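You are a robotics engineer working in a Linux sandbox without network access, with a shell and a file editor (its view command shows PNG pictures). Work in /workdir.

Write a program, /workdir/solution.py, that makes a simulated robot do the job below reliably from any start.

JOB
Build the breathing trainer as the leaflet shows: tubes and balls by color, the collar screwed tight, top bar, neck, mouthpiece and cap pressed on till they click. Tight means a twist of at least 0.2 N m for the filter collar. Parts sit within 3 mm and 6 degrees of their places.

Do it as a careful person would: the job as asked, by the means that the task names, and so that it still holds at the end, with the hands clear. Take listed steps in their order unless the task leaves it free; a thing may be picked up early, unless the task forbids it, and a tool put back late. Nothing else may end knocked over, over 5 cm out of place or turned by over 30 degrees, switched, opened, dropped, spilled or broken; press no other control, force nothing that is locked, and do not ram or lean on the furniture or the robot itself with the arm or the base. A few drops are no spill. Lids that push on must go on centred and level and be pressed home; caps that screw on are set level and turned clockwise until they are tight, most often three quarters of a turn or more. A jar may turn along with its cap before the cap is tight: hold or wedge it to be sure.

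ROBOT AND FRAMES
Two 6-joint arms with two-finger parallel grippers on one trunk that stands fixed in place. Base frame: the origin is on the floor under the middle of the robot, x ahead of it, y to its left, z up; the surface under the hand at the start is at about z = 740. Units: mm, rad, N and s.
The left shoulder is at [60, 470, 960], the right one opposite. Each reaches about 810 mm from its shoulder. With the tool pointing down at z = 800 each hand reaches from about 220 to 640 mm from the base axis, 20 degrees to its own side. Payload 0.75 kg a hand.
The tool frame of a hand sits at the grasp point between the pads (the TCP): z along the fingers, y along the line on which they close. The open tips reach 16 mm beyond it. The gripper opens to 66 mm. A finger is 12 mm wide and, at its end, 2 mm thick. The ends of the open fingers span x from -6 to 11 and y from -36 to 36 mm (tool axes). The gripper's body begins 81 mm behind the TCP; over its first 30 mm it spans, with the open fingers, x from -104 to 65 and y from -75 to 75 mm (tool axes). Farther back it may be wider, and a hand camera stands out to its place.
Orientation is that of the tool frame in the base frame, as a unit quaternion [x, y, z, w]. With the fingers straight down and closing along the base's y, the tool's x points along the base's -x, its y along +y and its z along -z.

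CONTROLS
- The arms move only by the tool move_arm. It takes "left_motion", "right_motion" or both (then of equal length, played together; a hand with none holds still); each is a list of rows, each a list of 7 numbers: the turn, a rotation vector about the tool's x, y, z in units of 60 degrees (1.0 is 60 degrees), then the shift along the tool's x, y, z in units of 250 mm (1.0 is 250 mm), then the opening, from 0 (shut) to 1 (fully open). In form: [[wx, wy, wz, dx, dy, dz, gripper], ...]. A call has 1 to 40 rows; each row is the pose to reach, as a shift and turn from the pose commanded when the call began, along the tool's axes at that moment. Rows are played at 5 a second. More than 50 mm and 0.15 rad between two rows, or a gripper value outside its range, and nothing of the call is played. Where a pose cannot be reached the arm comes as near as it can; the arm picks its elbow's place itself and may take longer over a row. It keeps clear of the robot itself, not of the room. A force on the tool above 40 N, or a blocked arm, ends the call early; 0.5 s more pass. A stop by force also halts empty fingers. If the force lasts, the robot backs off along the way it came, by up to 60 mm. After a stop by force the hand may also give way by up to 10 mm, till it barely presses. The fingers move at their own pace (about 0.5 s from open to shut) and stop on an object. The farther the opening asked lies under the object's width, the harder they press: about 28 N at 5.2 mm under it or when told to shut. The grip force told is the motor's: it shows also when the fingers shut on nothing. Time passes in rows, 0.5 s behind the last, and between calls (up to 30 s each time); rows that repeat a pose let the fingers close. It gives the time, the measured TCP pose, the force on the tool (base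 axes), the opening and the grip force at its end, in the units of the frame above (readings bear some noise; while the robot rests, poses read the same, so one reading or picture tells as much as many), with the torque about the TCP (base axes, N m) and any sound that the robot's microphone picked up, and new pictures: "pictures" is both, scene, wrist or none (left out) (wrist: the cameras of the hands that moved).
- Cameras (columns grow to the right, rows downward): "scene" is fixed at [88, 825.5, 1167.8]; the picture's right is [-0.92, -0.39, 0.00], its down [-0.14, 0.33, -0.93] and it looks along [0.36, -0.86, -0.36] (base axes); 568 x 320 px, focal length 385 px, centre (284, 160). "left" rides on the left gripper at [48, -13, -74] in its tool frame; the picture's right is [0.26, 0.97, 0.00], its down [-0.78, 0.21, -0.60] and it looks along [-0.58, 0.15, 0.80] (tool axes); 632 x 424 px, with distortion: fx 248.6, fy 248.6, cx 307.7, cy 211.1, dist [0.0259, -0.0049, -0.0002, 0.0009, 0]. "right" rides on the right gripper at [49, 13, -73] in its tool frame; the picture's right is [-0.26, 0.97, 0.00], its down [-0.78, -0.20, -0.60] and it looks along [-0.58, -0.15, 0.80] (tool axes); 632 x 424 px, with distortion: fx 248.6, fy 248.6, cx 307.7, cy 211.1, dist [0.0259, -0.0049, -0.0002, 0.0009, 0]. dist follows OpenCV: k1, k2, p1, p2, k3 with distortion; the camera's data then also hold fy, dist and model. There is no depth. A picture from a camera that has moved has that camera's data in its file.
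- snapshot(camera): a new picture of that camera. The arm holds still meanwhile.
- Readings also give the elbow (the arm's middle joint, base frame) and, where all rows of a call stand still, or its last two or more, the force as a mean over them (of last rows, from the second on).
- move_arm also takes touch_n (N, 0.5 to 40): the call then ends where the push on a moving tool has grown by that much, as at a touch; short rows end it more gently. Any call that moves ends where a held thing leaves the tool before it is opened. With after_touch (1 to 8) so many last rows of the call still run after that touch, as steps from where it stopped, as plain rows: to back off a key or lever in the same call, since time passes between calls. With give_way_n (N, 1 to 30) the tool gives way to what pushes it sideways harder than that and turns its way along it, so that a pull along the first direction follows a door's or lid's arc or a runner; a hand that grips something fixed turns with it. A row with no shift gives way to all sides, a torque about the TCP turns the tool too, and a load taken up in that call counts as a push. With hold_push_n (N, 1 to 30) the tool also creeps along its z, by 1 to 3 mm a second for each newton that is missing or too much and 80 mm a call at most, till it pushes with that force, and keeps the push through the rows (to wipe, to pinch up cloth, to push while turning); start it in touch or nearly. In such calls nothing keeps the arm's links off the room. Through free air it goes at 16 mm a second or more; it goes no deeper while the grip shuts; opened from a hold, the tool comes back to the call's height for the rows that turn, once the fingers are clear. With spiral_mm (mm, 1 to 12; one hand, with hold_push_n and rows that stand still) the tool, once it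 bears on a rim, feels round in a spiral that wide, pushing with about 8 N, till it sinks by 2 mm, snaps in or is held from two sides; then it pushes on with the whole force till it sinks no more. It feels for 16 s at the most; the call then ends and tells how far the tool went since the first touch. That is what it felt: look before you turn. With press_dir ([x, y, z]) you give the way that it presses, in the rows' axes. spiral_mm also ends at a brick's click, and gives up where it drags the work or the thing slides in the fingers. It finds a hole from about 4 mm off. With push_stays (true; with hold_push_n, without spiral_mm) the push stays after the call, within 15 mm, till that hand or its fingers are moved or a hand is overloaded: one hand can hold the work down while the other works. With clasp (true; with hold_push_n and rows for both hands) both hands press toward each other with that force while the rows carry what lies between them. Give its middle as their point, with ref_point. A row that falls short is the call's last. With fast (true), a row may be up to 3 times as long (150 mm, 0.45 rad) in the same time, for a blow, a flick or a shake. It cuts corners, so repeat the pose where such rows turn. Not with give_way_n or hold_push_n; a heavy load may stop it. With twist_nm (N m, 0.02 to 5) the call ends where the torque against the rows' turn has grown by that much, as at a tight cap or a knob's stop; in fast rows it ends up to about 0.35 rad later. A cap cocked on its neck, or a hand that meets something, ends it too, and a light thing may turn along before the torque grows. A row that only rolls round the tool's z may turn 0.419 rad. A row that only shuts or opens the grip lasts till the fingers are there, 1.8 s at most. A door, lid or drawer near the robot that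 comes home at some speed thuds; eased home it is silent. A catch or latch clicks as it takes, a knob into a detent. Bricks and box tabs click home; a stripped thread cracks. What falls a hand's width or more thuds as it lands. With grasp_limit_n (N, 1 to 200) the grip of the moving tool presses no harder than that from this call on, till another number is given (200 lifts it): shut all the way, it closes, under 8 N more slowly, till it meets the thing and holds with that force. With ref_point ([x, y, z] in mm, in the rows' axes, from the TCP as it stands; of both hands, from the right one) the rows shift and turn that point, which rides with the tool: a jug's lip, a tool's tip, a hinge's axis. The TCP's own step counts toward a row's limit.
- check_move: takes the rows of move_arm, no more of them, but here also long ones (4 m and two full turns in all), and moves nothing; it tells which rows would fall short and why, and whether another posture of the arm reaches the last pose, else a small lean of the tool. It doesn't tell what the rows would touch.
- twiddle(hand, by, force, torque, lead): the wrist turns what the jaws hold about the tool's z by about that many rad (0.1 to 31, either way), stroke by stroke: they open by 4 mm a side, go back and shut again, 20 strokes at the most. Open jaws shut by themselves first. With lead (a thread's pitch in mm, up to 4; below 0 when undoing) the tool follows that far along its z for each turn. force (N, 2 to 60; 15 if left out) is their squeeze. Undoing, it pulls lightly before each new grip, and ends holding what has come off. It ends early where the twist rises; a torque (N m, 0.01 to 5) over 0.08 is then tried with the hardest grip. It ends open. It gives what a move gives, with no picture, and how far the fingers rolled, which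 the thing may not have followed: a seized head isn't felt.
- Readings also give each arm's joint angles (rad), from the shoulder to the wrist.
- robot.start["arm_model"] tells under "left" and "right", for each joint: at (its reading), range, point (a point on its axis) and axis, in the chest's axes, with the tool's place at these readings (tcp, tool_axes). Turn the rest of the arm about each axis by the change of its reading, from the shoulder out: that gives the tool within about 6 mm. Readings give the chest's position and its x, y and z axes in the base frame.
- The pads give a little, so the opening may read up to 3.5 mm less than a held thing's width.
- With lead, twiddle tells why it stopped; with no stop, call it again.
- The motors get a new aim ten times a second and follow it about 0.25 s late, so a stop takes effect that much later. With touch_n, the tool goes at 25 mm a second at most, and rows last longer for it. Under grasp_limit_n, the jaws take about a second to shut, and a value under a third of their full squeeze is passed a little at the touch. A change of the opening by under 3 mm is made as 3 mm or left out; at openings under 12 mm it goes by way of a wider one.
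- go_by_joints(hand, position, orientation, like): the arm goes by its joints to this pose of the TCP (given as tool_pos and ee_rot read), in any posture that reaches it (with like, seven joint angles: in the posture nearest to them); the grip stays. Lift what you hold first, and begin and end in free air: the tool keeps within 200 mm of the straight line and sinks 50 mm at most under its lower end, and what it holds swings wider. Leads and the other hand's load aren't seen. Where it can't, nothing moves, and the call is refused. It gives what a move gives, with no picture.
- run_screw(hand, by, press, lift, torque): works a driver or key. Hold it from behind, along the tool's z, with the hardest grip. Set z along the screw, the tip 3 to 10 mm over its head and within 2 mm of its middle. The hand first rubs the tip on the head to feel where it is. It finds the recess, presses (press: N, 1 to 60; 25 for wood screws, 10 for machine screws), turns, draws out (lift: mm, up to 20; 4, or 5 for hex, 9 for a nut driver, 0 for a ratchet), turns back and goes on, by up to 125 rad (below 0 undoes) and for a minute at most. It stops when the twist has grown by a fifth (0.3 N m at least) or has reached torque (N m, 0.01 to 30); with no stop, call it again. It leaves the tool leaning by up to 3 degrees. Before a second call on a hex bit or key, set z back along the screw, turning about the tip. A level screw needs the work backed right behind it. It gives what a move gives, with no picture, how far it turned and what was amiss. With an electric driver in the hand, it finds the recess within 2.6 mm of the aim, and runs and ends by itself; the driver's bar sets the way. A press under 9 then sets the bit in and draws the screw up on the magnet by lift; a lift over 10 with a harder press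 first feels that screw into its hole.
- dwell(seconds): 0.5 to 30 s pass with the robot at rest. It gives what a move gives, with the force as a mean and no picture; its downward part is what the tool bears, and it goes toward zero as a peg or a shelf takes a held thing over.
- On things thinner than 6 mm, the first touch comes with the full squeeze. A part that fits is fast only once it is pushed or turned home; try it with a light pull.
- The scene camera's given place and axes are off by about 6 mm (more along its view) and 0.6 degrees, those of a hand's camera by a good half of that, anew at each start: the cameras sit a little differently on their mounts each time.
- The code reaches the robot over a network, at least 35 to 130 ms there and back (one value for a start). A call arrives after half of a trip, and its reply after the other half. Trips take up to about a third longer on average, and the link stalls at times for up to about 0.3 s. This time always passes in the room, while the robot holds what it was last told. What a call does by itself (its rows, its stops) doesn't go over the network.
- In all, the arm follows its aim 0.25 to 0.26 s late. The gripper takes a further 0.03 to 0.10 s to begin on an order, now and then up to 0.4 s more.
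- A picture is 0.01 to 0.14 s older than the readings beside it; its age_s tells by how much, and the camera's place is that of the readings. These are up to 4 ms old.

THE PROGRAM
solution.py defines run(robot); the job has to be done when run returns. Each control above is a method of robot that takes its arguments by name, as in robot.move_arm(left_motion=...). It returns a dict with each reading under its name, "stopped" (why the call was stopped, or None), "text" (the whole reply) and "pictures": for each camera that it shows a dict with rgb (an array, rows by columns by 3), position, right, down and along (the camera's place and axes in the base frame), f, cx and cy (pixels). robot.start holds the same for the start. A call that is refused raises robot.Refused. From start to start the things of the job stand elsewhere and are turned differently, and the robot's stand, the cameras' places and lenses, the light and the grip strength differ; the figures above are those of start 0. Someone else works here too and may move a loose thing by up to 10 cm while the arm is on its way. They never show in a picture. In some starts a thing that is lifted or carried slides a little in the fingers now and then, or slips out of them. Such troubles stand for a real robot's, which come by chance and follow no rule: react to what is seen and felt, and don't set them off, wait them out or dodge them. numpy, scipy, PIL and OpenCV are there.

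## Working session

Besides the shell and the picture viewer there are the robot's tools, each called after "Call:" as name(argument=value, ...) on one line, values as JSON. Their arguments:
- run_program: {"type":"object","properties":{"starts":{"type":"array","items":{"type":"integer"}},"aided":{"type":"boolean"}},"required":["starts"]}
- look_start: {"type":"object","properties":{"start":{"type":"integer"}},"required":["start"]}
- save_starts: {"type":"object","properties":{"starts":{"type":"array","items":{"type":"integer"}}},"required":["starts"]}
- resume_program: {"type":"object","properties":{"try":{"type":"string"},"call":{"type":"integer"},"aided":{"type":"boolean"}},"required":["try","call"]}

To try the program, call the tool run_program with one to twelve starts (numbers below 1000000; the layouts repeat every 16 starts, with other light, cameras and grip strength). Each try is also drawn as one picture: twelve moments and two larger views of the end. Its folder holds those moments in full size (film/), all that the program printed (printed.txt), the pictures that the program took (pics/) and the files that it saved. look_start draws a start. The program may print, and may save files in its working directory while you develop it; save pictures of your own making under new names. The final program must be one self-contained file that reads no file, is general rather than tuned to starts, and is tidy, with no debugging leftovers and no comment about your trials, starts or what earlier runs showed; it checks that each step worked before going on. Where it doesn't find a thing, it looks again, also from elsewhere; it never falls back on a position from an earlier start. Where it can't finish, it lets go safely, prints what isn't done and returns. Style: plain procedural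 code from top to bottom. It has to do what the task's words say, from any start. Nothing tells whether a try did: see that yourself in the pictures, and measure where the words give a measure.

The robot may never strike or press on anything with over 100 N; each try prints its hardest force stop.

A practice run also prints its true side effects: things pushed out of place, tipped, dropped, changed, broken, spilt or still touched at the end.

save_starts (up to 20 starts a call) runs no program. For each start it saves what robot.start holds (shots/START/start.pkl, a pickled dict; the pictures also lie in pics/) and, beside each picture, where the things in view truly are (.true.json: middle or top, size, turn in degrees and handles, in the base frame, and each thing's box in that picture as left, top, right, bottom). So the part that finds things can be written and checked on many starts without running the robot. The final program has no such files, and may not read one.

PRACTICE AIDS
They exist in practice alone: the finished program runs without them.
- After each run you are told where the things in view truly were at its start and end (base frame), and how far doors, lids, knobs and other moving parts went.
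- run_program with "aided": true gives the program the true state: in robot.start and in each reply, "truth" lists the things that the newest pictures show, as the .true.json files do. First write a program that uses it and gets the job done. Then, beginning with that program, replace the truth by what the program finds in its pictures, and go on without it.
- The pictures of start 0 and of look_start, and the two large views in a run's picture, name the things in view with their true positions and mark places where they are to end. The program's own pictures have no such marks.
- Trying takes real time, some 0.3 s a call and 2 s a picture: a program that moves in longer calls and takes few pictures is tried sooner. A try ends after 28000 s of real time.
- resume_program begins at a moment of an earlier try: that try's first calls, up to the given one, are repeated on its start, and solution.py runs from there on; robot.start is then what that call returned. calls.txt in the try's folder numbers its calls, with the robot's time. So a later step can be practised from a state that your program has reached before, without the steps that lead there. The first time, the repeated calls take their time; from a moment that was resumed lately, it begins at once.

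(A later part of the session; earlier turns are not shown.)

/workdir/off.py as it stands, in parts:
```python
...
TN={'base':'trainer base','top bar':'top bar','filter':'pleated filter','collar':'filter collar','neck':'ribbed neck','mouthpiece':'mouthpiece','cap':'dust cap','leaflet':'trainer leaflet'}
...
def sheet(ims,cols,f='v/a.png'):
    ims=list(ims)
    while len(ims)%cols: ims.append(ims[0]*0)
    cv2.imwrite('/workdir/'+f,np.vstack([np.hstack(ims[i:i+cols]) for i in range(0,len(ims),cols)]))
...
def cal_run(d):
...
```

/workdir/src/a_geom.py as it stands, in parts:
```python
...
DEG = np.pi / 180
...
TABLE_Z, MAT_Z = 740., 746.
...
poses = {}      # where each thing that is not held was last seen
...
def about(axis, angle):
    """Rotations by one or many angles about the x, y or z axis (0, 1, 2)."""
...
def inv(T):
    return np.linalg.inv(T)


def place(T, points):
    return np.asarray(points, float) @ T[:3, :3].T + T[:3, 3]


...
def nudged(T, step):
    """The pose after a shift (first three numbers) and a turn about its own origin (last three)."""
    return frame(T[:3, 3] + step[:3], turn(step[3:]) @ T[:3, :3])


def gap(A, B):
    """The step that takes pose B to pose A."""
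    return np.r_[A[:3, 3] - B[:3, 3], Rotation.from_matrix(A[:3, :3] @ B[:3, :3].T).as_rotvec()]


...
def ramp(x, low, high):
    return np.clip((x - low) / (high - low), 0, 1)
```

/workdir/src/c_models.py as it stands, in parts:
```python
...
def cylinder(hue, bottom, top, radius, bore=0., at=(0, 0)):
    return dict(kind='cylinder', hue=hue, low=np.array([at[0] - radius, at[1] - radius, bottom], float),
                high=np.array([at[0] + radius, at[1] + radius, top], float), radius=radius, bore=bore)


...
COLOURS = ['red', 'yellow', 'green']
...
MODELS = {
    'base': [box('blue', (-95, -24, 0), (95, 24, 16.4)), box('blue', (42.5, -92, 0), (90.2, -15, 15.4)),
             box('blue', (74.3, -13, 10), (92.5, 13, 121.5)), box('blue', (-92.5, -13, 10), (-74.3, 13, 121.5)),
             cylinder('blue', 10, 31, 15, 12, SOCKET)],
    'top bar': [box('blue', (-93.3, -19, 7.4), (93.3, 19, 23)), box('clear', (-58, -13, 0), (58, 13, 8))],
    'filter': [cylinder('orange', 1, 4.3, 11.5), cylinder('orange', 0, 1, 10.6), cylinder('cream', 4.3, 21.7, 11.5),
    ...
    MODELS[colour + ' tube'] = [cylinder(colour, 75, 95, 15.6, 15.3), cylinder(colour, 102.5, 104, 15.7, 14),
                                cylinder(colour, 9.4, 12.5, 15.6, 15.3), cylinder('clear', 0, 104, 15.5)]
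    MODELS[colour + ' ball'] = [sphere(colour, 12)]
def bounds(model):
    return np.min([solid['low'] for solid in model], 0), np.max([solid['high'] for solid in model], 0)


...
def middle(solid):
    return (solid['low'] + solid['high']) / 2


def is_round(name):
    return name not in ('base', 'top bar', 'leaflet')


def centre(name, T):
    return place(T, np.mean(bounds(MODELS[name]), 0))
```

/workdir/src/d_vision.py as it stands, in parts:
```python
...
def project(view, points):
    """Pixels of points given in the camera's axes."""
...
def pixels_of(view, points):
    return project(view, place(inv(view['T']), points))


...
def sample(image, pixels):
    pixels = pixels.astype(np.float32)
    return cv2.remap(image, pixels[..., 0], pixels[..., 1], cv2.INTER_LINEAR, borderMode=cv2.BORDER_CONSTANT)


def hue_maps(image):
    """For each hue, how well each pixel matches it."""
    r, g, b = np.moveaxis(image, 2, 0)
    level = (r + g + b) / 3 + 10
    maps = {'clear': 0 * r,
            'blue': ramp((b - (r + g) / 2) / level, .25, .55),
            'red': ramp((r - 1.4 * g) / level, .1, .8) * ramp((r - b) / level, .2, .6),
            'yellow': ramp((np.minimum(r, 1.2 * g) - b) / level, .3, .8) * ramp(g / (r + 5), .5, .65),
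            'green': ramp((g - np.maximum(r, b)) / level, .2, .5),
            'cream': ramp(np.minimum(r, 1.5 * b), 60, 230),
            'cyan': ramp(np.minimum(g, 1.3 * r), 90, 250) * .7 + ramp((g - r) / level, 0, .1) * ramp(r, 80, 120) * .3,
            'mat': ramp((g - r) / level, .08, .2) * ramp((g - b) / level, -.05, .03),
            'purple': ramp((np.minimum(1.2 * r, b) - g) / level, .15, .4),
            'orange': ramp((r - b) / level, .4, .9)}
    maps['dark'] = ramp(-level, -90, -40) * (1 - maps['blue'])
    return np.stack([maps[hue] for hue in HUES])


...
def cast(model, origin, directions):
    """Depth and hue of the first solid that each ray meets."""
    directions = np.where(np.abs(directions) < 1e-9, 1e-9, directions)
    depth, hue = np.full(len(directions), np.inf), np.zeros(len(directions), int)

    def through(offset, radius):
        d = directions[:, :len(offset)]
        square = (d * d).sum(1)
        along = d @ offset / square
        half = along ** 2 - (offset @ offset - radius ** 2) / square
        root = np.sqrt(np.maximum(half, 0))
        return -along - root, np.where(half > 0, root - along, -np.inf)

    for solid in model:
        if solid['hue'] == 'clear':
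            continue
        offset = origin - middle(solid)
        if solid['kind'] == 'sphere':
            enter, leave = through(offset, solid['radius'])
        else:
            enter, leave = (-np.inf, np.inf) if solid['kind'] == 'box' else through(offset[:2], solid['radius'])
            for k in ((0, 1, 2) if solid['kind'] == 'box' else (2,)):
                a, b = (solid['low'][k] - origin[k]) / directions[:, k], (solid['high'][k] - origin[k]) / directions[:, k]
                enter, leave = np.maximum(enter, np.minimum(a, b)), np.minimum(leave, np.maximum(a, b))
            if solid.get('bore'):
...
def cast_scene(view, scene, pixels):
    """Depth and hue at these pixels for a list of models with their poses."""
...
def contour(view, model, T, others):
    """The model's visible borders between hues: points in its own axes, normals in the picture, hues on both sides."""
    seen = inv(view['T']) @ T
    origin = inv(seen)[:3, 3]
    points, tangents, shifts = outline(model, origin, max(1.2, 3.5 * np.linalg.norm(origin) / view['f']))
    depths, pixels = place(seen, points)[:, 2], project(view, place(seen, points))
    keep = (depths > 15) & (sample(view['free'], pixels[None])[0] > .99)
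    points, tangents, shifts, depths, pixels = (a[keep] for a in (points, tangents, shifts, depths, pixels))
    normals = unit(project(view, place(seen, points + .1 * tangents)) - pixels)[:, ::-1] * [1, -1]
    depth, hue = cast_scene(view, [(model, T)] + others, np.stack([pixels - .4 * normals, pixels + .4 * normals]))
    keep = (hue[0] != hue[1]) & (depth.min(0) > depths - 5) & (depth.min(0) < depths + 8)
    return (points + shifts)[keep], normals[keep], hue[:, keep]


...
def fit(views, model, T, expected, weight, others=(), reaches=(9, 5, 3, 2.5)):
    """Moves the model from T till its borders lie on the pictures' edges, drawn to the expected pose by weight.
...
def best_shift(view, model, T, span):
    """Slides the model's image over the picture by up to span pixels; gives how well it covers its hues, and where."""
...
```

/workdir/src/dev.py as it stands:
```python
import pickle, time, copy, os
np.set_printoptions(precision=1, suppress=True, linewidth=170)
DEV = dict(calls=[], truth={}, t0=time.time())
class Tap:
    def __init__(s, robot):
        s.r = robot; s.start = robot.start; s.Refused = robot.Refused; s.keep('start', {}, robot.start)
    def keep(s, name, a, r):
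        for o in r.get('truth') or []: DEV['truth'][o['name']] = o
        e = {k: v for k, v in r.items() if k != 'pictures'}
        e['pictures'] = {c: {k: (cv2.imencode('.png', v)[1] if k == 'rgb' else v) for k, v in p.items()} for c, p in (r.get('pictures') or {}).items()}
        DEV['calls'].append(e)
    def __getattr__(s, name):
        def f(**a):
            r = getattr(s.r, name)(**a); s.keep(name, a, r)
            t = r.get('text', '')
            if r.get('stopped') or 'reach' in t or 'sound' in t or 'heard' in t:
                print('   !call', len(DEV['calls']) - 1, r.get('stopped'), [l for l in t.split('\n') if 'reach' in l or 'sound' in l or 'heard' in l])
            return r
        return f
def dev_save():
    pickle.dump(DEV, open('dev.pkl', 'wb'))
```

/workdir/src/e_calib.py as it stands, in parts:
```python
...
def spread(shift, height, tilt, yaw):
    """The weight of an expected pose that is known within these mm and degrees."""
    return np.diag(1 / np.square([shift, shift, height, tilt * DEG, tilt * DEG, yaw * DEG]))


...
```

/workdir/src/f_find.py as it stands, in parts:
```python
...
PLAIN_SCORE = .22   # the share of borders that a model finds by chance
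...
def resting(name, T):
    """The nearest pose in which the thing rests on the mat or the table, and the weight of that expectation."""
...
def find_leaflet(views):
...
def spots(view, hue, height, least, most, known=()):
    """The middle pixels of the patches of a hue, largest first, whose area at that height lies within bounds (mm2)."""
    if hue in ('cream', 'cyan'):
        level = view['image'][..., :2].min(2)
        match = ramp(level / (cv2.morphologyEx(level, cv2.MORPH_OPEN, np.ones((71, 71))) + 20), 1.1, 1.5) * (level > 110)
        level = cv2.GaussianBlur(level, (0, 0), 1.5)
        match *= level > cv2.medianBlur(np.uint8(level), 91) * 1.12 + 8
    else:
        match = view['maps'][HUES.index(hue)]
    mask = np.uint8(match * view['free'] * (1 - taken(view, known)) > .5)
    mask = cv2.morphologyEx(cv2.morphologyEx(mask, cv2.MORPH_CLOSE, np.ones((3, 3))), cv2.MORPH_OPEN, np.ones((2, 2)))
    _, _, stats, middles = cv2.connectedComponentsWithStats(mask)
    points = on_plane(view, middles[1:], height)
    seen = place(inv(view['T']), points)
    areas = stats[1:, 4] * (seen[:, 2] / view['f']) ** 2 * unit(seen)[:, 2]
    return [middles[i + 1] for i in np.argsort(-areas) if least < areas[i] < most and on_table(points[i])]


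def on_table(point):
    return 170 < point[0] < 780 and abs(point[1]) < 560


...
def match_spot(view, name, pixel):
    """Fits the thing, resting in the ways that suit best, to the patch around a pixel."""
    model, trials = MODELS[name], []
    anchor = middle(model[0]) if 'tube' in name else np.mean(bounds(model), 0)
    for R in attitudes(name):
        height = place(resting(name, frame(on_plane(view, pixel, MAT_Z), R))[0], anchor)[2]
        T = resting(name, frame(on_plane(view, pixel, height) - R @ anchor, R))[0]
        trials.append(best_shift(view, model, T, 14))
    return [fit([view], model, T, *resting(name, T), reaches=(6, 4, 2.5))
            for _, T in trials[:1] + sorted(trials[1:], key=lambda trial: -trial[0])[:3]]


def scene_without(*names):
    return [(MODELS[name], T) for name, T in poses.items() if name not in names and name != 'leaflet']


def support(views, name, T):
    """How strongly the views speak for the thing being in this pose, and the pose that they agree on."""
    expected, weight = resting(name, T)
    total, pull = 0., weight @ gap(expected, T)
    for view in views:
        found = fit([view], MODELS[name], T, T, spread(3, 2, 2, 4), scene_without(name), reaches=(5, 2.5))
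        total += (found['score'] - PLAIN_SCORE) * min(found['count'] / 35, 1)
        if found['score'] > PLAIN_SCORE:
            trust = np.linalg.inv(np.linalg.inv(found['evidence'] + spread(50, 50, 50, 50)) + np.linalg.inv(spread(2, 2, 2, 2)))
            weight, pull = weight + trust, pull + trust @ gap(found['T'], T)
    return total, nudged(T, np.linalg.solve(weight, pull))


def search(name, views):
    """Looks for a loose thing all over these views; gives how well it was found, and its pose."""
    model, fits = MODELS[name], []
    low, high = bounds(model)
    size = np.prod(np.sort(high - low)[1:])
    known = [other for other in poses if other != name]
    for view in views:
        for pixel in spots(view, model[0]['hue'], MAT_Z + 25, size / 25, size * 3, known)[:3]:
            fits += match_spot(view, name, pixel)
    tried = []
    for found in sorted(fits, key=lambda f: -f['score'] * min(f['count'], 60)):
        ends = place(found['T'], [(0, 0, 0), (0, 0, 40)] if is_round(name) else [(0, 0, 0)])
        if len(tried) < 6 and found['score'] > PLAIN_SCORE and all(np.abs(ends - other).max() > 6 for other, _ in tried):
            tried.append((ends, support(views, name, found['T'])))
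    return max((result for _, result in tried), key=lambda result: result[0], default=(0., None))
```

```bash
cd /workdir; python3 - <<'EOF'
s=open('src/d_vision.py').read()
s=s.replace("""    depth, hue = cast_scene(view, [(model, T)] + others, np.stack([pixels - .4 * normals, pixels + .4 * normals]))
    keep = (hue[0] != hue[1]) & (depth.min(0) > depths - 5) & (depth.min(0) < depths + 8)
    return (points + shifts)[keep], normals[keep], hue[:, keep]""","""    depth, hue = cast_scene(view, [(model, T)] + others, pixels + np.multiply.outer((-.4, .4, -1.7, 1.7), normals))
    nearest = depth[:2].min(0)
    keep = (hue[0] != hue[1]) & (hue[:2] == hue[2:]).all(0) & (nearest > depths - 5) & (nearest < depths + 8)
    return (points + shifts)[keep], normals[keep], hue[:2, keep]""")
open('src/d_vision.py','w').write(s)
s=open('src/f_find.py').read()
s=s.replace("total += (found['score'] - PLAIN_SCORE) * min(found['count'] / 35, 1)","total += max(found['score'] - PLAIN_SCORE, -.1) * min(found['count'] / 25, 1)")
open('src/f_find.py','w').write(s)
EOF
cat > t9.py <<'EOF'
exec(open('off.py').read())
ORDER=['top bar','cap','collar','filter','neck','mouthpiece']+[c+k for k in (' ball',' tube') for c in COLOURS]
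ims=[]
for d in sorted(glob.glob('runs/009_*'))[int(sys.argv[1])::int(sys.argv[2])]:
    D,V=cal_run(d); find_leaflet(V); out=[]; t=time.time()
    for n in ORDER:
        s,T=search(n,V); o=D['truth'][TN[n]]
        if T is None: out.append(n+' NONE'); continue
        poses[n]=T; e=np.linalg.norm(centre(n,T)-o['centre']); tl=np.arccos(T[2,2])/DEG
        out.append('%s %.1f %.0f%s'%(n[:1]+n[-4:] if ' ' in n else n[:4],s,e,' BAD %d/%d'%(tl,o['tilt']) if e>10 or ('ball' not in n and abs(tl-o['tilt'])>20) else ''))
    print(d[14:],int(time.time()-t),' | '.join(out))
EOF
export OMP_NUM_THREADS=1 OPENBLAS_NUM_THREADS=1; python3 t9.py 0 2 & python3 t9.py 1 2; wait
```

```text
107 41 t bar 3.5 5 | cap 1.6 4 | coll 3.7 4 | filt 2.3 4 | neck 1.4 3 | mout 3.7 4 | rball 2.1 6 | yball 1.1 5 | gball 1.8 6 | rtube 1.2 1 | ytube 3.1 6 | gtube 0.7 4
143 44 t bar 3.1 2 | cap 1.6 2 | coll 3.6 3 | filt 1.8 2 | neck 2.0 1 | mout 4.3 2 | rball 2.2 3 | yball 1.2 4 | gball 1.8 4 | rtube 0.4 4 | ytube 2.1 3 | gtube -0.1 214 BAD 89/90
36 51 t bar 3.4 5 | cap 2.3 5 | coll 1.4 8 | filt 2.5 8 | neck 1.8 7 | mout 3.4 6 | rball 1.9 4 | yball 1.4 4 | gball 1.3 4 | rtube 1.9 6 | ytube -0.0 54 BAD 90/90 | gtube 0.4 127 BAD 90/90
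73 44 t bar 2.6 3 | cap 2.4 4 | coll 3.7 4 | filt 2.3 5 | neck 1.6 9 | mout 4.2 4 | rball 2.6 4 | yball 0.7 1 | gball 0.9 3 | rtube -0.3 156 BAD 0/86 | ytube 1.7 5 | gtube 0.6 2
125 49 t bar 4.6 7 | cap 2.0 2 | coll 2.0 5 | filt 2.4 4 | neck 2.5 3 | mout 2.9 2 | rball 1.0 6 | yball 0.7 11 BAD 0/0 | gball 0.3 5 | rtube 0.8 14 BAD 0/0 | ytube 1.2 13 BAD 0/0 | gtube 0.5 13 BAD 0/0
17 45 t bar 5.4 2 | cap 3.5 6 | coll 3.5 5 | filt 2.2 7 | neck 2.9 8 | mout 3.0 6 | rball 2.2 3 | yball 1.6 2 | gball 1.8 4 | rtube 2.4 4 | ytube 3.3 4 | gtube 1.4 2
55 54 t bar 2.3 6 | cap 3.4 6 | coll 3.8 7 | filt 1.5 520 BAD 0/0 | neck 1.4 8 | mout 0.2 370 BAD 89/90 | rball 0.1 566 BAD 0/0 | yball 1.2 7 | gball 1.9 8 | rtube 1.8 9 | ytube 0.2 510 BAD 88/90 | gtube 0.6 8
90 48 t bar 3.6 5 | cap 2.2 5 | coll 3.6 5 | filt 2.5 5 | neck 2.2 5 | mout 3.1 4 | rball 1.3 7 | yball 1.5 6 | gball 1.0 5 | rtube 1.0 10 | ytube 2.4 7 | gtube 0.7 5
```

```bash
cd /workdir; cat > t10.py <<'EOF'
exec(open('off.py').read())
ims=[]
for a in sys.argv[1:]:
    s,n=a.split(':'); D,V=cal_run('runs/009_start'+s); find_leaflet(V); o=D['truth'][TN[n]]; c=np.array(o['centre']); k=0
    for v in V:
        sn=place(inv(v['T']),c); u=project(v,sn)
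        if sn[2]<30 or np.linalg.norm(sn)>480 or sample(v['free'],u[None,None])[0,0]<1 or k>=3: continue
        k+=1; hue=MODELS[n][0]['hue']; sp=spots(v,hue,771,100,1e4,list(poses)); sp=[p for p in sp if np.linalg.norm(p-u)<50]
        fs=[f for p in sp for f in match_spot(v,n,p)]; sc=3.5; A=np.array([[-sc,0,155+sc*u[0]],[0,-sc,155+sc*u[1]]])
        im=cv2.warpAffine(v['rgb'][:,:,::-1],A,(310,310),flags=cv2.INTER_CUBIC); m=cv2.cvtColor(cv2.warpAffine(np.uint8(v['maps'][HUES.index(hue)]*255),A,(310,310)),8)
        for p in sp: cv2.circle(m,tuple(np.round(A@np.r_[p,1]).astype(int)),4,(255,0,255),-1)
        if fs:
            f=max(fs,key=lambda f:f['score']*min(f['count'],60)); cv2.putText(m,'%.2f %d %d'%(f['score'],f['count'],np.linalg.norm(centre(n,f['T'])-c)),(3,20),0,.6,(0,255,0))
            for p in pixels_of(v,place(f['T'],contour(v,MODELS[n],f['T'],[])[0])): cv2.circle(im,tuple(np.round(A@np.r_[p,1]).astype(int)),1,(255,0,255),-1)
        ims+=[im,m]
    ims+=[np.zeros((310,310,3),np.uint8)]*(2*(3-k))
sheet(ims,6)
EOF
python3 t10.py "36:yellow tube" "36:green tube" "143:green tube" "73:red tube" "55:yellow tube"
```

```text
(no output)
```

View /workdir/v/a.png

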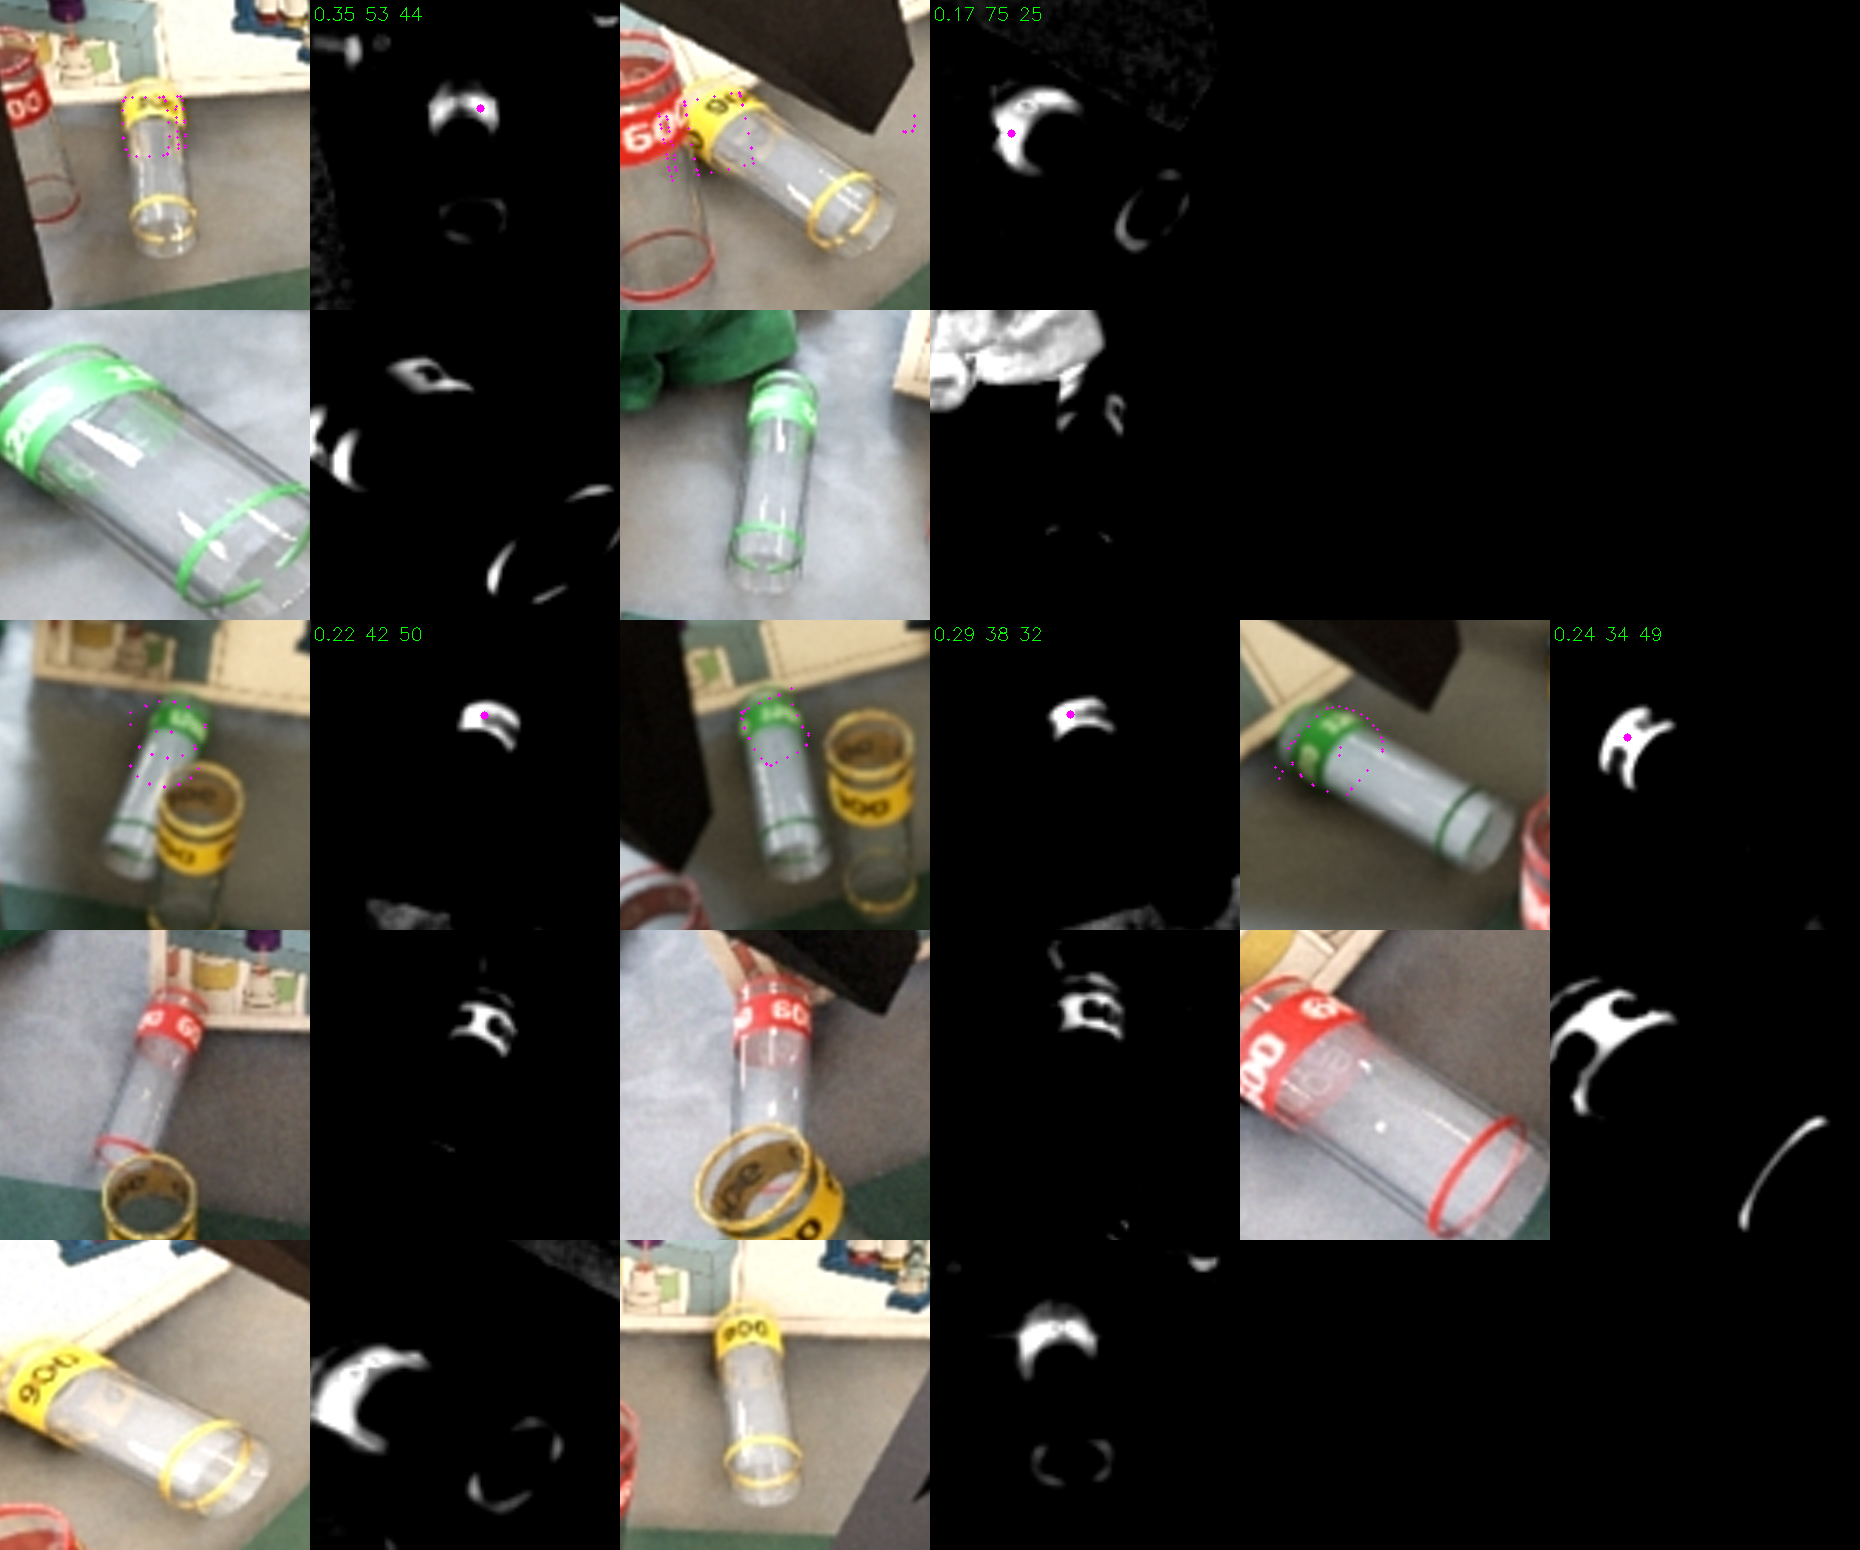

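```bash
cd /workdir; python3 - <<'EOF'
s=open('src/d_vision.py').read()
a=s.index("    maps = {'clear'"); b=s.index("            'cream': ")
s=s[:a]+"""    capped = np.minimum(level, 120)
    maps = {'clear': 0 * r,
            'blue': ramp((b - (r + g) / 2) / level, .25, .55),
            'red': ramp((r - np.maximum(g, b)) / capped, .25, .8) * ramp((r - g) / (np.abs(r - b) + 5), .6, .8),
            'yellow': ramp((np.minimum(r, 1.2 * g) - b) / capped, .35, .85) * ramp(g / (r + 5), .5, .65),
            'green': ramp((g - np.maximum(r, b)) / capped, .22, .48),
"""+s[b:]
s=s.replace("""        if solid['hue'] == 'clear':
            continue
        offset""","""        offset""")
s=s.replace("""    depth, hue = np.full(len(directions), np.inf), np.zeros(len(directions), int)

    def through""","""    depth, hue = np.full(len(directions), np.inf), np.zeros(len(directions), int)

    def through""")
open('src/d_vision.py','w').write(s)
s=open('src/c_models.py').read()
s=s.replace("cylinder('clear', 0, 104, 15.5)]","cylinder('clear', 0, 102.5, 15.2, 14.2)]")
open('src/c_models.py','w').write(s)
s=open('src/f_find.py').read()
s=s.replace("""    known = [other for other in poses if other != name]
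""","""    known = [other for other in poses if other != name and (other != 'leaflet' or 'tube' not in name)]
""").replace("size / 25, size * 3, known)[:3]","size / 40, size * 3, known)[:4]")
s=s.replace("""        trials.append(best_shift(view, model, T, 14))
    return [fit([view], model, T, *resting(name, T), reaches=(6, 4, 2.5))
            for _, T in trials[:1] + sorted(trials[1:], key=lambda trial: -trial[0])[:3]]""","""        if on_table(centre(name, T)):
            trials.append(best_shift(view, model, T, 14))
    trials.sort(key=lambda trial: -trial[0] - 1e6 * (trial[1][2, 2] > .7))
    return [fit([view], model, T, *resting(name, T), reaches=(6, 4, 2.5)) for _, T in trials[:4]]""")
s=s.replace("""    return 170 < point[0] < 780 and abs(point[1]) < 560
""","""    x, y, _ = place(inv(poses['leaflet']), point) if 'leaflet' in poses else (-1, 0, 0)
    return 170 < point[0] < 780 and abs(point[1]) < 560 and (x < 0 or abs(y) > 210)
""").replace("if least < areas[i] < most and on_table(points[i])]","if least < areas[i] < most and 150 < points[i, 0] < 900\n            and abs(points[i, 1]) < 600]")
open('src/f_find.py','w').write(s)
EOF
export OMP_NUM_THREADS=1 OPENBLAS_NUM_THREADS=1; python3 t9.py 0 2 & python3 t9.py 1 2; wait;  python3 t10.py "36:yellow tube" "36:green tube" "143:green tube" "73:red tube" "55:yellow tube" "55:filter"
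```

```text
107 59 t bar 3.5 5 | cap 1.6 4 | coll 3.7 4 | filt 2.3 4 | neck 1.4 3 | mout 3.7 4 | rball 2.4 6 | yball 1.3 5 | gball 2.2 6 | rtube 1.9 3 | ytube 3.6 5 | gtube 1.0 5
143 60 t bar 3.1 2 | cap 1.6 2 | coll 3.6 3 | filt 1.8 2 | neck 1.9 1 | mout 4.3 2 | rball 2.4 3 | yball 1.5 4 | gball 2.0 4 | rtube 1.5 1 | ytube 2.1 3 | gtube 1.7 66 BAD 91/90
36 46 t bar 3.4 5 | cap 2.3 5 | coll 1.4 8 | filt 2.5 8 | neck 1.8 7 | mout 3.4 6 | rball 2.2 4 | yball 1.7 4 | gball 1.5 4 | rtube 2.4 5 | ytube 2.1 5 | gtube 0.2 5
73 45 t bar 2.6 3 | cap 2.4 4 | coll 3.7 4 | filt 2.3 5 | neck 1.6 9 | mout 4.2 4 | rball 2.8 4 | yball 0.9 1 | gball 1.0 3 | rtube 2.5 5 | ytube 2.6 5 | gtube 1.3 2
125 57 t bar 4.6 7 | cap 2.0 2 | coll 2.0 5 | filt 2.4 4 | neck 2.5 3 | mout 2.9 2 | rball 1.2 6 | yball 0.9 11 BAD 0/0 | gball 0.4 5 | rtube 1.5 11 BAD 0/0 | ytube 0.9 11 BAD 0/0 | gtube 0.8 13 BAD 0/0
17 55 t bar 5.4 2 | cap 3.5 6 | coll 3.4 5 | filt 2.2 7 | neck 2.9 8 | mout 3.0 6 | rball 2.3 3 | yball 1.6 2 | gball 1.9 4 | rtube 2.0 5 | ytube 2.7 4 | gtube 1.6 2
55 59 t bar 2.5 7 | cap 3.4 6 | coll 3.8 7 | filt 1.5 520 BAD 0/0 | neck 1.4 8 | mout 3.6 6 | rball 0.1 171 BAD 0/0 | yball 1.5 7 | gball 2.2 8 | rtube 2.2 9 | ytube 1.5 12 BAD 91/90 | gtube 0.8 8
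90 41 t bar 3.6 5 | cap 2.2 5 | coll 3.6 5 | filt 2.7 6 | neck 2.2 5 | mout 3.1 4 | rball 1.8 5 | yball 1.7 6 | gball 1.3 6 | rtube 1.4 10 | ytube 2.2 7 | gtube 0.9 5
```

View /workdir/v/a.png

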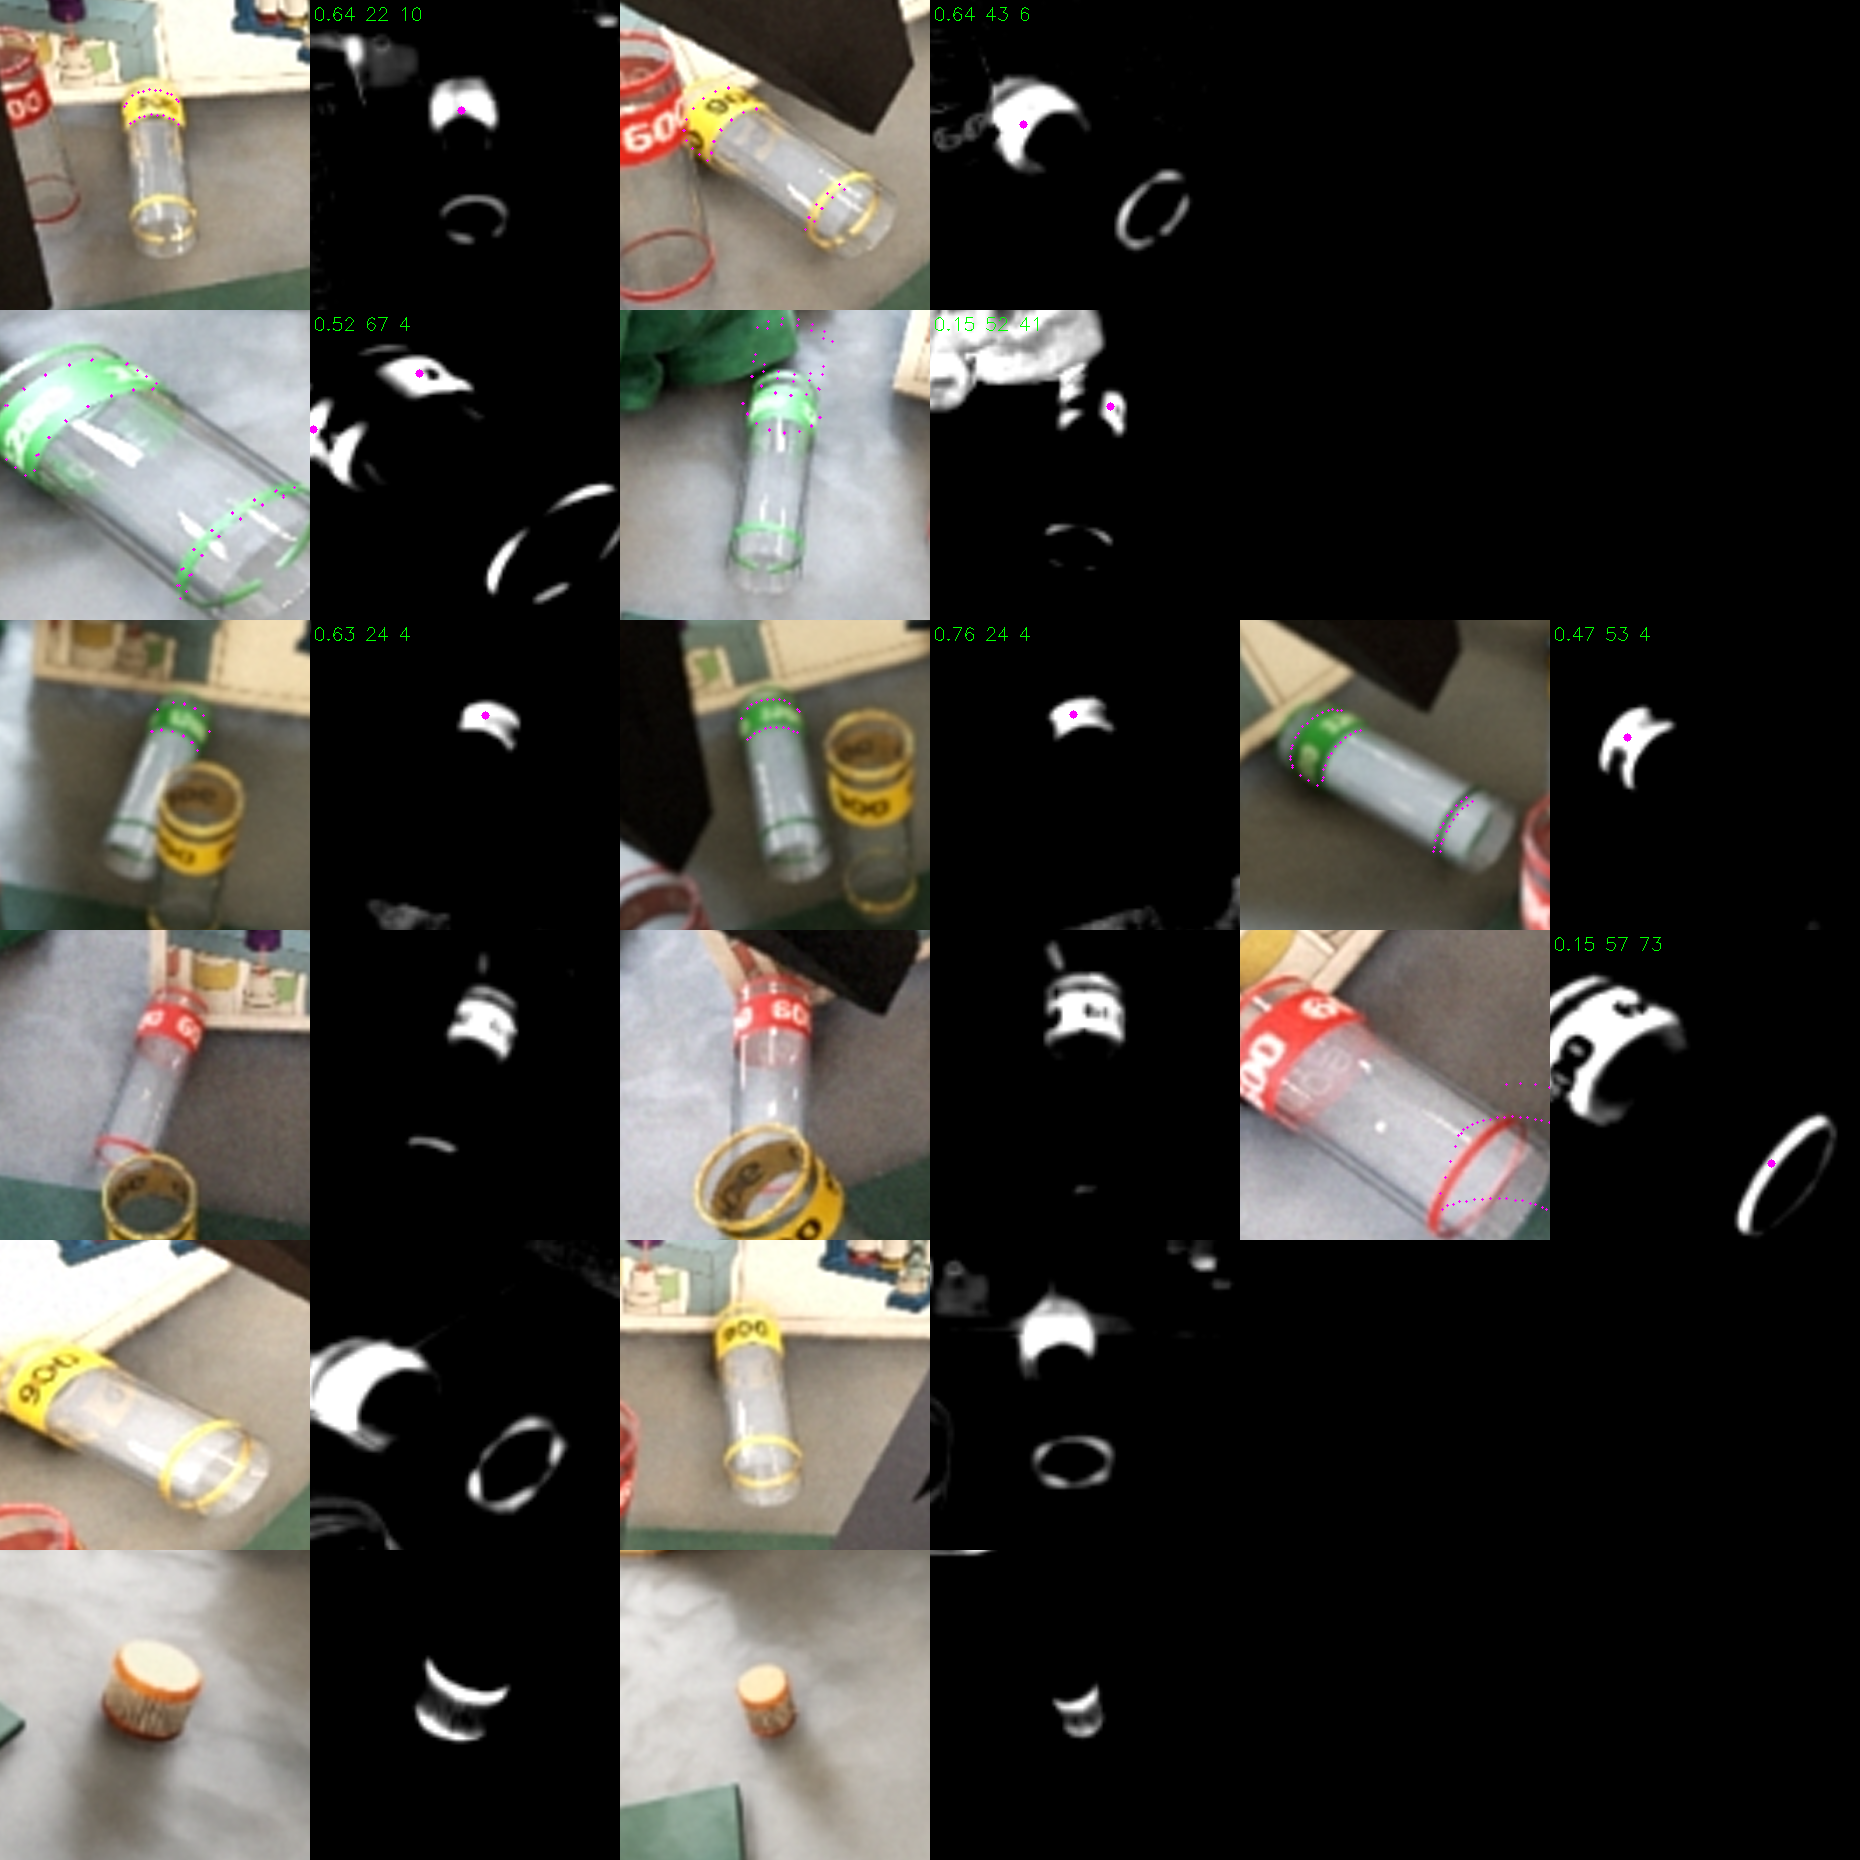

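```bash
cd /workdir; python3 - <<'EOF'
s=open('src/d_vision.py').read()
s=s.replace("'orange': ramp((r - b) / level, .4, .9)}","""'orange': ramp((r - b) / capped, .35, .8) * ramp((g - b) / capped, .05, .2)}
    maps['green'] = np.maximum(maps['green'], ramp(g - (r + b) / 2, 15, 35) * ramp(g, 130, 170) * ramp(g - r, 5, 20))
    for hue, chroma in (('red', r - np.maximum(g, b)), ('yellow', np.minimum(r, g) - b), ('green', g - np.maximum(r, b))):
        lines = cv2.morphologyEx(np.maximum(chroma, 0), cv2.MORPH_TOPHAT, np.ones((7, 7)))
        maps[hue] = np.maximum(maps[hue], .7 * ramp(lines, 7, 22))""")
open('src/d_vision.py','w').write(s)
s=open('src/f_find.py').read()
a=s.index('def support(')
s=s[:a]+'''def support(views, name, T):
    """The mean score of a pose in the three views that suit it best, and the pose that the views agree on."""
    expected, weight = resting(name, T)
    scores, pull = [PLAIN_SCORE] * 3, weight @ gap(expected, T)
    for view in views:
        found = fit([view], MODELS[name], T, T, spread(3, 2, 2, 4), scene_without(name), reaches=(5, 2.5))
        scores.append(found['score'] * min(found['count'] / 20, 1))
        if scores[-1] > PLAIN_SCORE + .1:
            trust = np.linalg.inv(np.linalg.inv(found['evidence'] + spread(50, 50, 50, 50)) + np.linalg.inv(spread(2, 2, 2, 2)))
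            weight, pull = weight + trust, pull + trust @ gap(found['T'], T)
    return np.sort(scores)[-min(3, len(views)):].mean(), nudged(T, np.linalg.solve(weight, pull))


def candidates(name, views):
    """Looks for a loose thing all over these views; gives the likeliest poses with their scores."""
    model, fits = MODELS[name], []
    low, high = bounds(model)
    size = np.prod(np.sort(high - low)[1:])
    known = [other for other in poses if other != name and (other != 'leaflet' or 'tube' not in name)]
    for view in views:
        for pixel in spots(view, model[0]['hue'], MAT_Z + 25, size / 40, size * 3, known)[:4]:
            fits += match_spot(view, name, pixel)
    tried = []
    for found in sorted(fits, key=lambda f: -f['score'] * min(f['count'], 60)):
        ends = place(found['T'], [(0, 0, 0), (0, 0, 40)] if is_round(name) else [(0, 0, 0)])
        if len(tried) < 8 and found['score'] > PLAIN_SCORE and all(np.abs(ends - other).max() > 6 for other, _ in tried):
            tried.append((ends, support(views, name, found['T'])))
    return [(score, name, T) for _, (score, T) in tried]


def search(names, views):
    """Finds loose things in these views. Where two fit the same patch, the better fit has it."""
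    for name in names:
        poses.pop(name, None)
    for score, name, T in sorted((c for name in names for c in candidates(name, views)), key=lambda c: -c[0]):
        if name not in poses and score > PLAIN_SCORE + .12 and clearance(spheres_of(name, T), list(poses)) > -7:
            poses[name] = T
            DEV.setdefault('score', {})[name] = score  # DEV


'''
open('src/f_find.py','w').write(s)
s=open('src/c_models.py').read()
s+='''def distance(model, points):
    """How far points, given in the model's axes, lie outside it."""
    nearest = np.full(points.shape[:-1], np.inf)
    for solid in model:
        offset, half = points - middle(solid), (solid['high'] - solid['low']) / 2
        if solid['kind'] == 'sphere':
            beyond = np.linalg.norm(offset, axis=-1, keepdims=True) - half[0]
        elif solid['kind'] == 'cylinder':
            beyond = np.stack([np.hypot(offset[..., 0], offset[..., 1]), np.abs(offset[..., 2])], -1) - half[1:]
        else:
            beyond = np.abs(offset) - half
        nearest = np.minimum(nearest, np.linalg.norm(np.maximum(beyond, 0), axis=-1) + np.minimum(beyond.max(-1), 0))
    return nearest


def row(a, b, radius, last_radius=None):
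    """Spheres (centre and radius) along a line."""
    a, b = np.r_[a, radius], np.r_[b, last_radius or radius]
    return np.linspace(a, b, 2 + int(np.linalg.norm(b - a) / max(5., (a[3] + b[3]) / 2)))


def carried(T, spheres):
    """Spheres after one or many poses have moved them."""
    centres = spheres[:, :3] @ np.swapaxes(T[..., :3, :3], -1, -2) + T[..., None, :3, 3]
    return np.concatenate([centres, np.broadcast_to(spheres[:, 3:], centres.shape[:-1] + (1,))], -1)


def spheres_of(name, T):
    """Spheres that about fill the thing."""
    low, high = bounds(MODELS[name])
    if name == 'base':
        rows = [row((-84, y, 11), (84, y, 11), 11) for y in (-14, 14)] + [row((x, 0, 20), (x, 0, 112), 13) for x in (-83, 83)]
        rows += [row((x, -30, 11), (x, -82, 11), 11) for x in (53, 80)]
    elif name == 'top bar':
        rows = [row((-83, y, 11.5), (83, y, 11.5), 11.5) for y in (-8, 8)]
    elif name == 'collar':
        rows = [np.c_[about(2, np.arange(6) * 60 * DEG) @ (10, 0, 12), np.full(6, 12)], [(0, 0, 29, 9)]]
    else:
        radius = min(high[0], high[2] / 2)
        rows = [row((0, 0, radius), (0, 0, high[2] - radius), radius)]
    return carried(T, np.vstack(rows))


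def clearance(spheres, names):
    """The least distance from each set of spheres to these things."""
    flat, least = spheres.reshape(-1, 4), np.full(spheres.shape[:-1], 60.).ravel()
    for name in names:
        points, (low, high) = place(inv(poses[name]), flat[:, :3]), bounds(MODELS[name])
        near = np.flatnonzero(np.maximum(low - points, points - high).max(1) - flat[:, 3] < 30)
        least[near] = np.minimum(least[near], distance(MODELS[name], points[near]) - flat[near, 3])
    return least.reshape(spheres.shape[:-1]).min(-1)


'''
open('src/c_models.py','w').write(s)
EOF
cat > t9.py <<'EOF'
exec(open('off.py').read())
ORDER=['top bar','cap','collar','filter','neck','mouthpiece']+[c+k for k in (' ball',' tube') for c in COLOURS]
ims=[]
for d in sorted(glob.glob('runs/%s_*'%sys.argv[3]))[int(sys.argv[1])::int(sys.argv[2])]:
    D,V=cal_run(d); find_leaflet(V); out=[]; t=time.time(); search(ORDER,V)
    for n in ORDER:
        if n not in poses: out.append(n+' NONE'); continue
        T=poses[n]; o=D['truth'][TN[n]]; e=np.linalg.norm(centre(n,T)-o['centre']); tl=np.arccos(T[2,2])/DEG
        out.append('%s %.2f %.0f%s'%(n[:1]+n[-4:] if ' ' in n else n[:4],DEV['score'][n],e,' BAD %d/%d'%(tl,o['tilt']) if e>14 or ('ball' not in n and abs(tl-o['tilt'])>20) else ''))
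    print(d[14:],int(time.time()-t),'|'.join(out))
EOF
export OMP_NUM_THREADS=1 OPENBLAS_NUM_THREADS=1; python3 t9.py 0 2 009 & python3 t9.py 1 2 009; wait
```

```text
125 42 t bar 0.89 7|cap 0.81 2|coll 0.58 5|filt 0.81 4|neck 0.65 3|mout 0.75 2|rball 0.61 6|yball 0.52 7|gball 0.44 5|rtube 0.69 12|ytube 0.54 10|gtube 0.64 14
17 36 t bar 0.95 2|cap 0.92 6|coll 0.72 5|filt 0.78 8|neck 0.78 8|mout 0.74 6|rball 0.76 3|yball 0.64 2|gball 0.56 4|rtube 0.77 4|ytube 0.74 3|gtube 0.72 2
55 43 t bar 0.70 7|cap 0.88 7|coll 0.90 8|filter NONE|neck 0.55 8|mouthpiece NONE|rball 0.71 8|yball 0.61 7|gball 0.65 8|rtube 0.67 9|ytube 0.57 12|gtube 0.66 7
90 41 t bar 0.89 5|cap 0.84 5|coll 0.86 5|filt 0.92 5|neck 0.75 5|mout 0.85 4|rball 0.73 7|yball 0.64 6|gball 0.55 5|rtube 0.67 11|ytube 0.74 10|gtube 0.62 5
107 42 t bar 0.83 5|cap 0.75 4|coll 0.85 4|filt 0.93 4|neck 0.55 3|mout 0.87 5|rball 0.71 6|yball 0.59 5|gball 0.65 6|rtube 0.81 4|ytube 0.81 8|gtube 0.60 4
143 39 t bar 0.75 2|cap 0.73 2|coll 0.82 3|filt 0.79 2|neck 0.74 1|mout 0.93 2|rball 0.71 2|yball 0.53 4|gball 0.60 4|rtube 0.60 3|ytube 0.69 5|gtube 0.76 3
36 59 t bar 0.92 5|cap 0.81 5|coll 0.60 8 BAD 94/12|filt 0.77 7|neck 0.62 7|mout 0.76 5|rball 0.73 4|yball 0.67 4|gball 0.64 4|rtube 0.84 6|ytube 0.68 5|gtube 0.59 5
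73 47 t bar 0.86 3|cap 0.91 4|coll 0.83 4|filt 0.82 5|neck 0.54 5|mout 0.84 4|rball 0.81 4|yball 0.53 1|gball 0.63 3|rtube 0.81 5|ytube 0.74 2|gtube 0.64 2
```

```bash
cd /workdir; cat > t11.py <<'EOF'
exec(open('off.py').read())
D,V=cal_run(sys.argv[1]); find_leaflet(V)
for n in sys.argv[2:]:
    print(n,D['truth'][TN[n]]['centre'],D['truth'][TN[n]]['tilt'])
    for s,_,T in candidates(n,V): print('  ',round(s,2),centre(n,T),T[:3,2],round(clearance(spheres_of(n,T),list(poses))))
EOF
python3 t11.py runs/009_start55 filter mouthpiece; python3 t10.py 55:filter 55:mouthpiece 36:collar
```

```text
filter [630.0, -248.0, 753.0] 0
   0.41 [440.7 391.1 754.4] [ 0.  1. -0.] 60
   0.38 [443.  388.9 755.6] [ 0.3  0.9 -0. ] 60
   0.59 [446.4 393.7 753.6] [ 1.   0.2 -0. ] 60
   0.3 [609.  291.  751.4] [-0.9  0.5 -0. ] 60
   0.52 [437.4 388.2 757.1] [-0. -0.  1.] 60
   0.6 [445.7 395.1 753.3] [0.9 0.4 0. ] 60
   0.42 [444.9 381.5 756.4] [ 0.9  0.4 -0. ] 60
   0.43 [444.7 377.9 757.5] [ 0.9  0.4 -0. ] 60
mouthpiece [403.0, -110.0, 758.0] 90
   0.42 [ 469.9 -298.4  751.4] [ 0.7 -0.7 -0. ] 60
   0.38 [504.2 -65.7 757.8] [ 1. -0. -0.] 60
   0.46 [500.5 -86.7 757.7] [ 0.9 -0.4 -0. ] 60
   0.42 [496.8 -65.7 757.9] [0.9 0.5 0. ] 60
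   0.35 [498.3 -83.8 757.8] [-0.9 -0.3 -0. ] 60
   0.27 [ 468.6 -298.1  751.8] [-0.6  0.8  0. ] 60
   0.41 [504.1 -85.4 757.7] [ 1.   0.1 -0. ] 60
   0.32 [ 452.7 -281.8  751.8] [ 0.9 -0.5  0. ] 60
```

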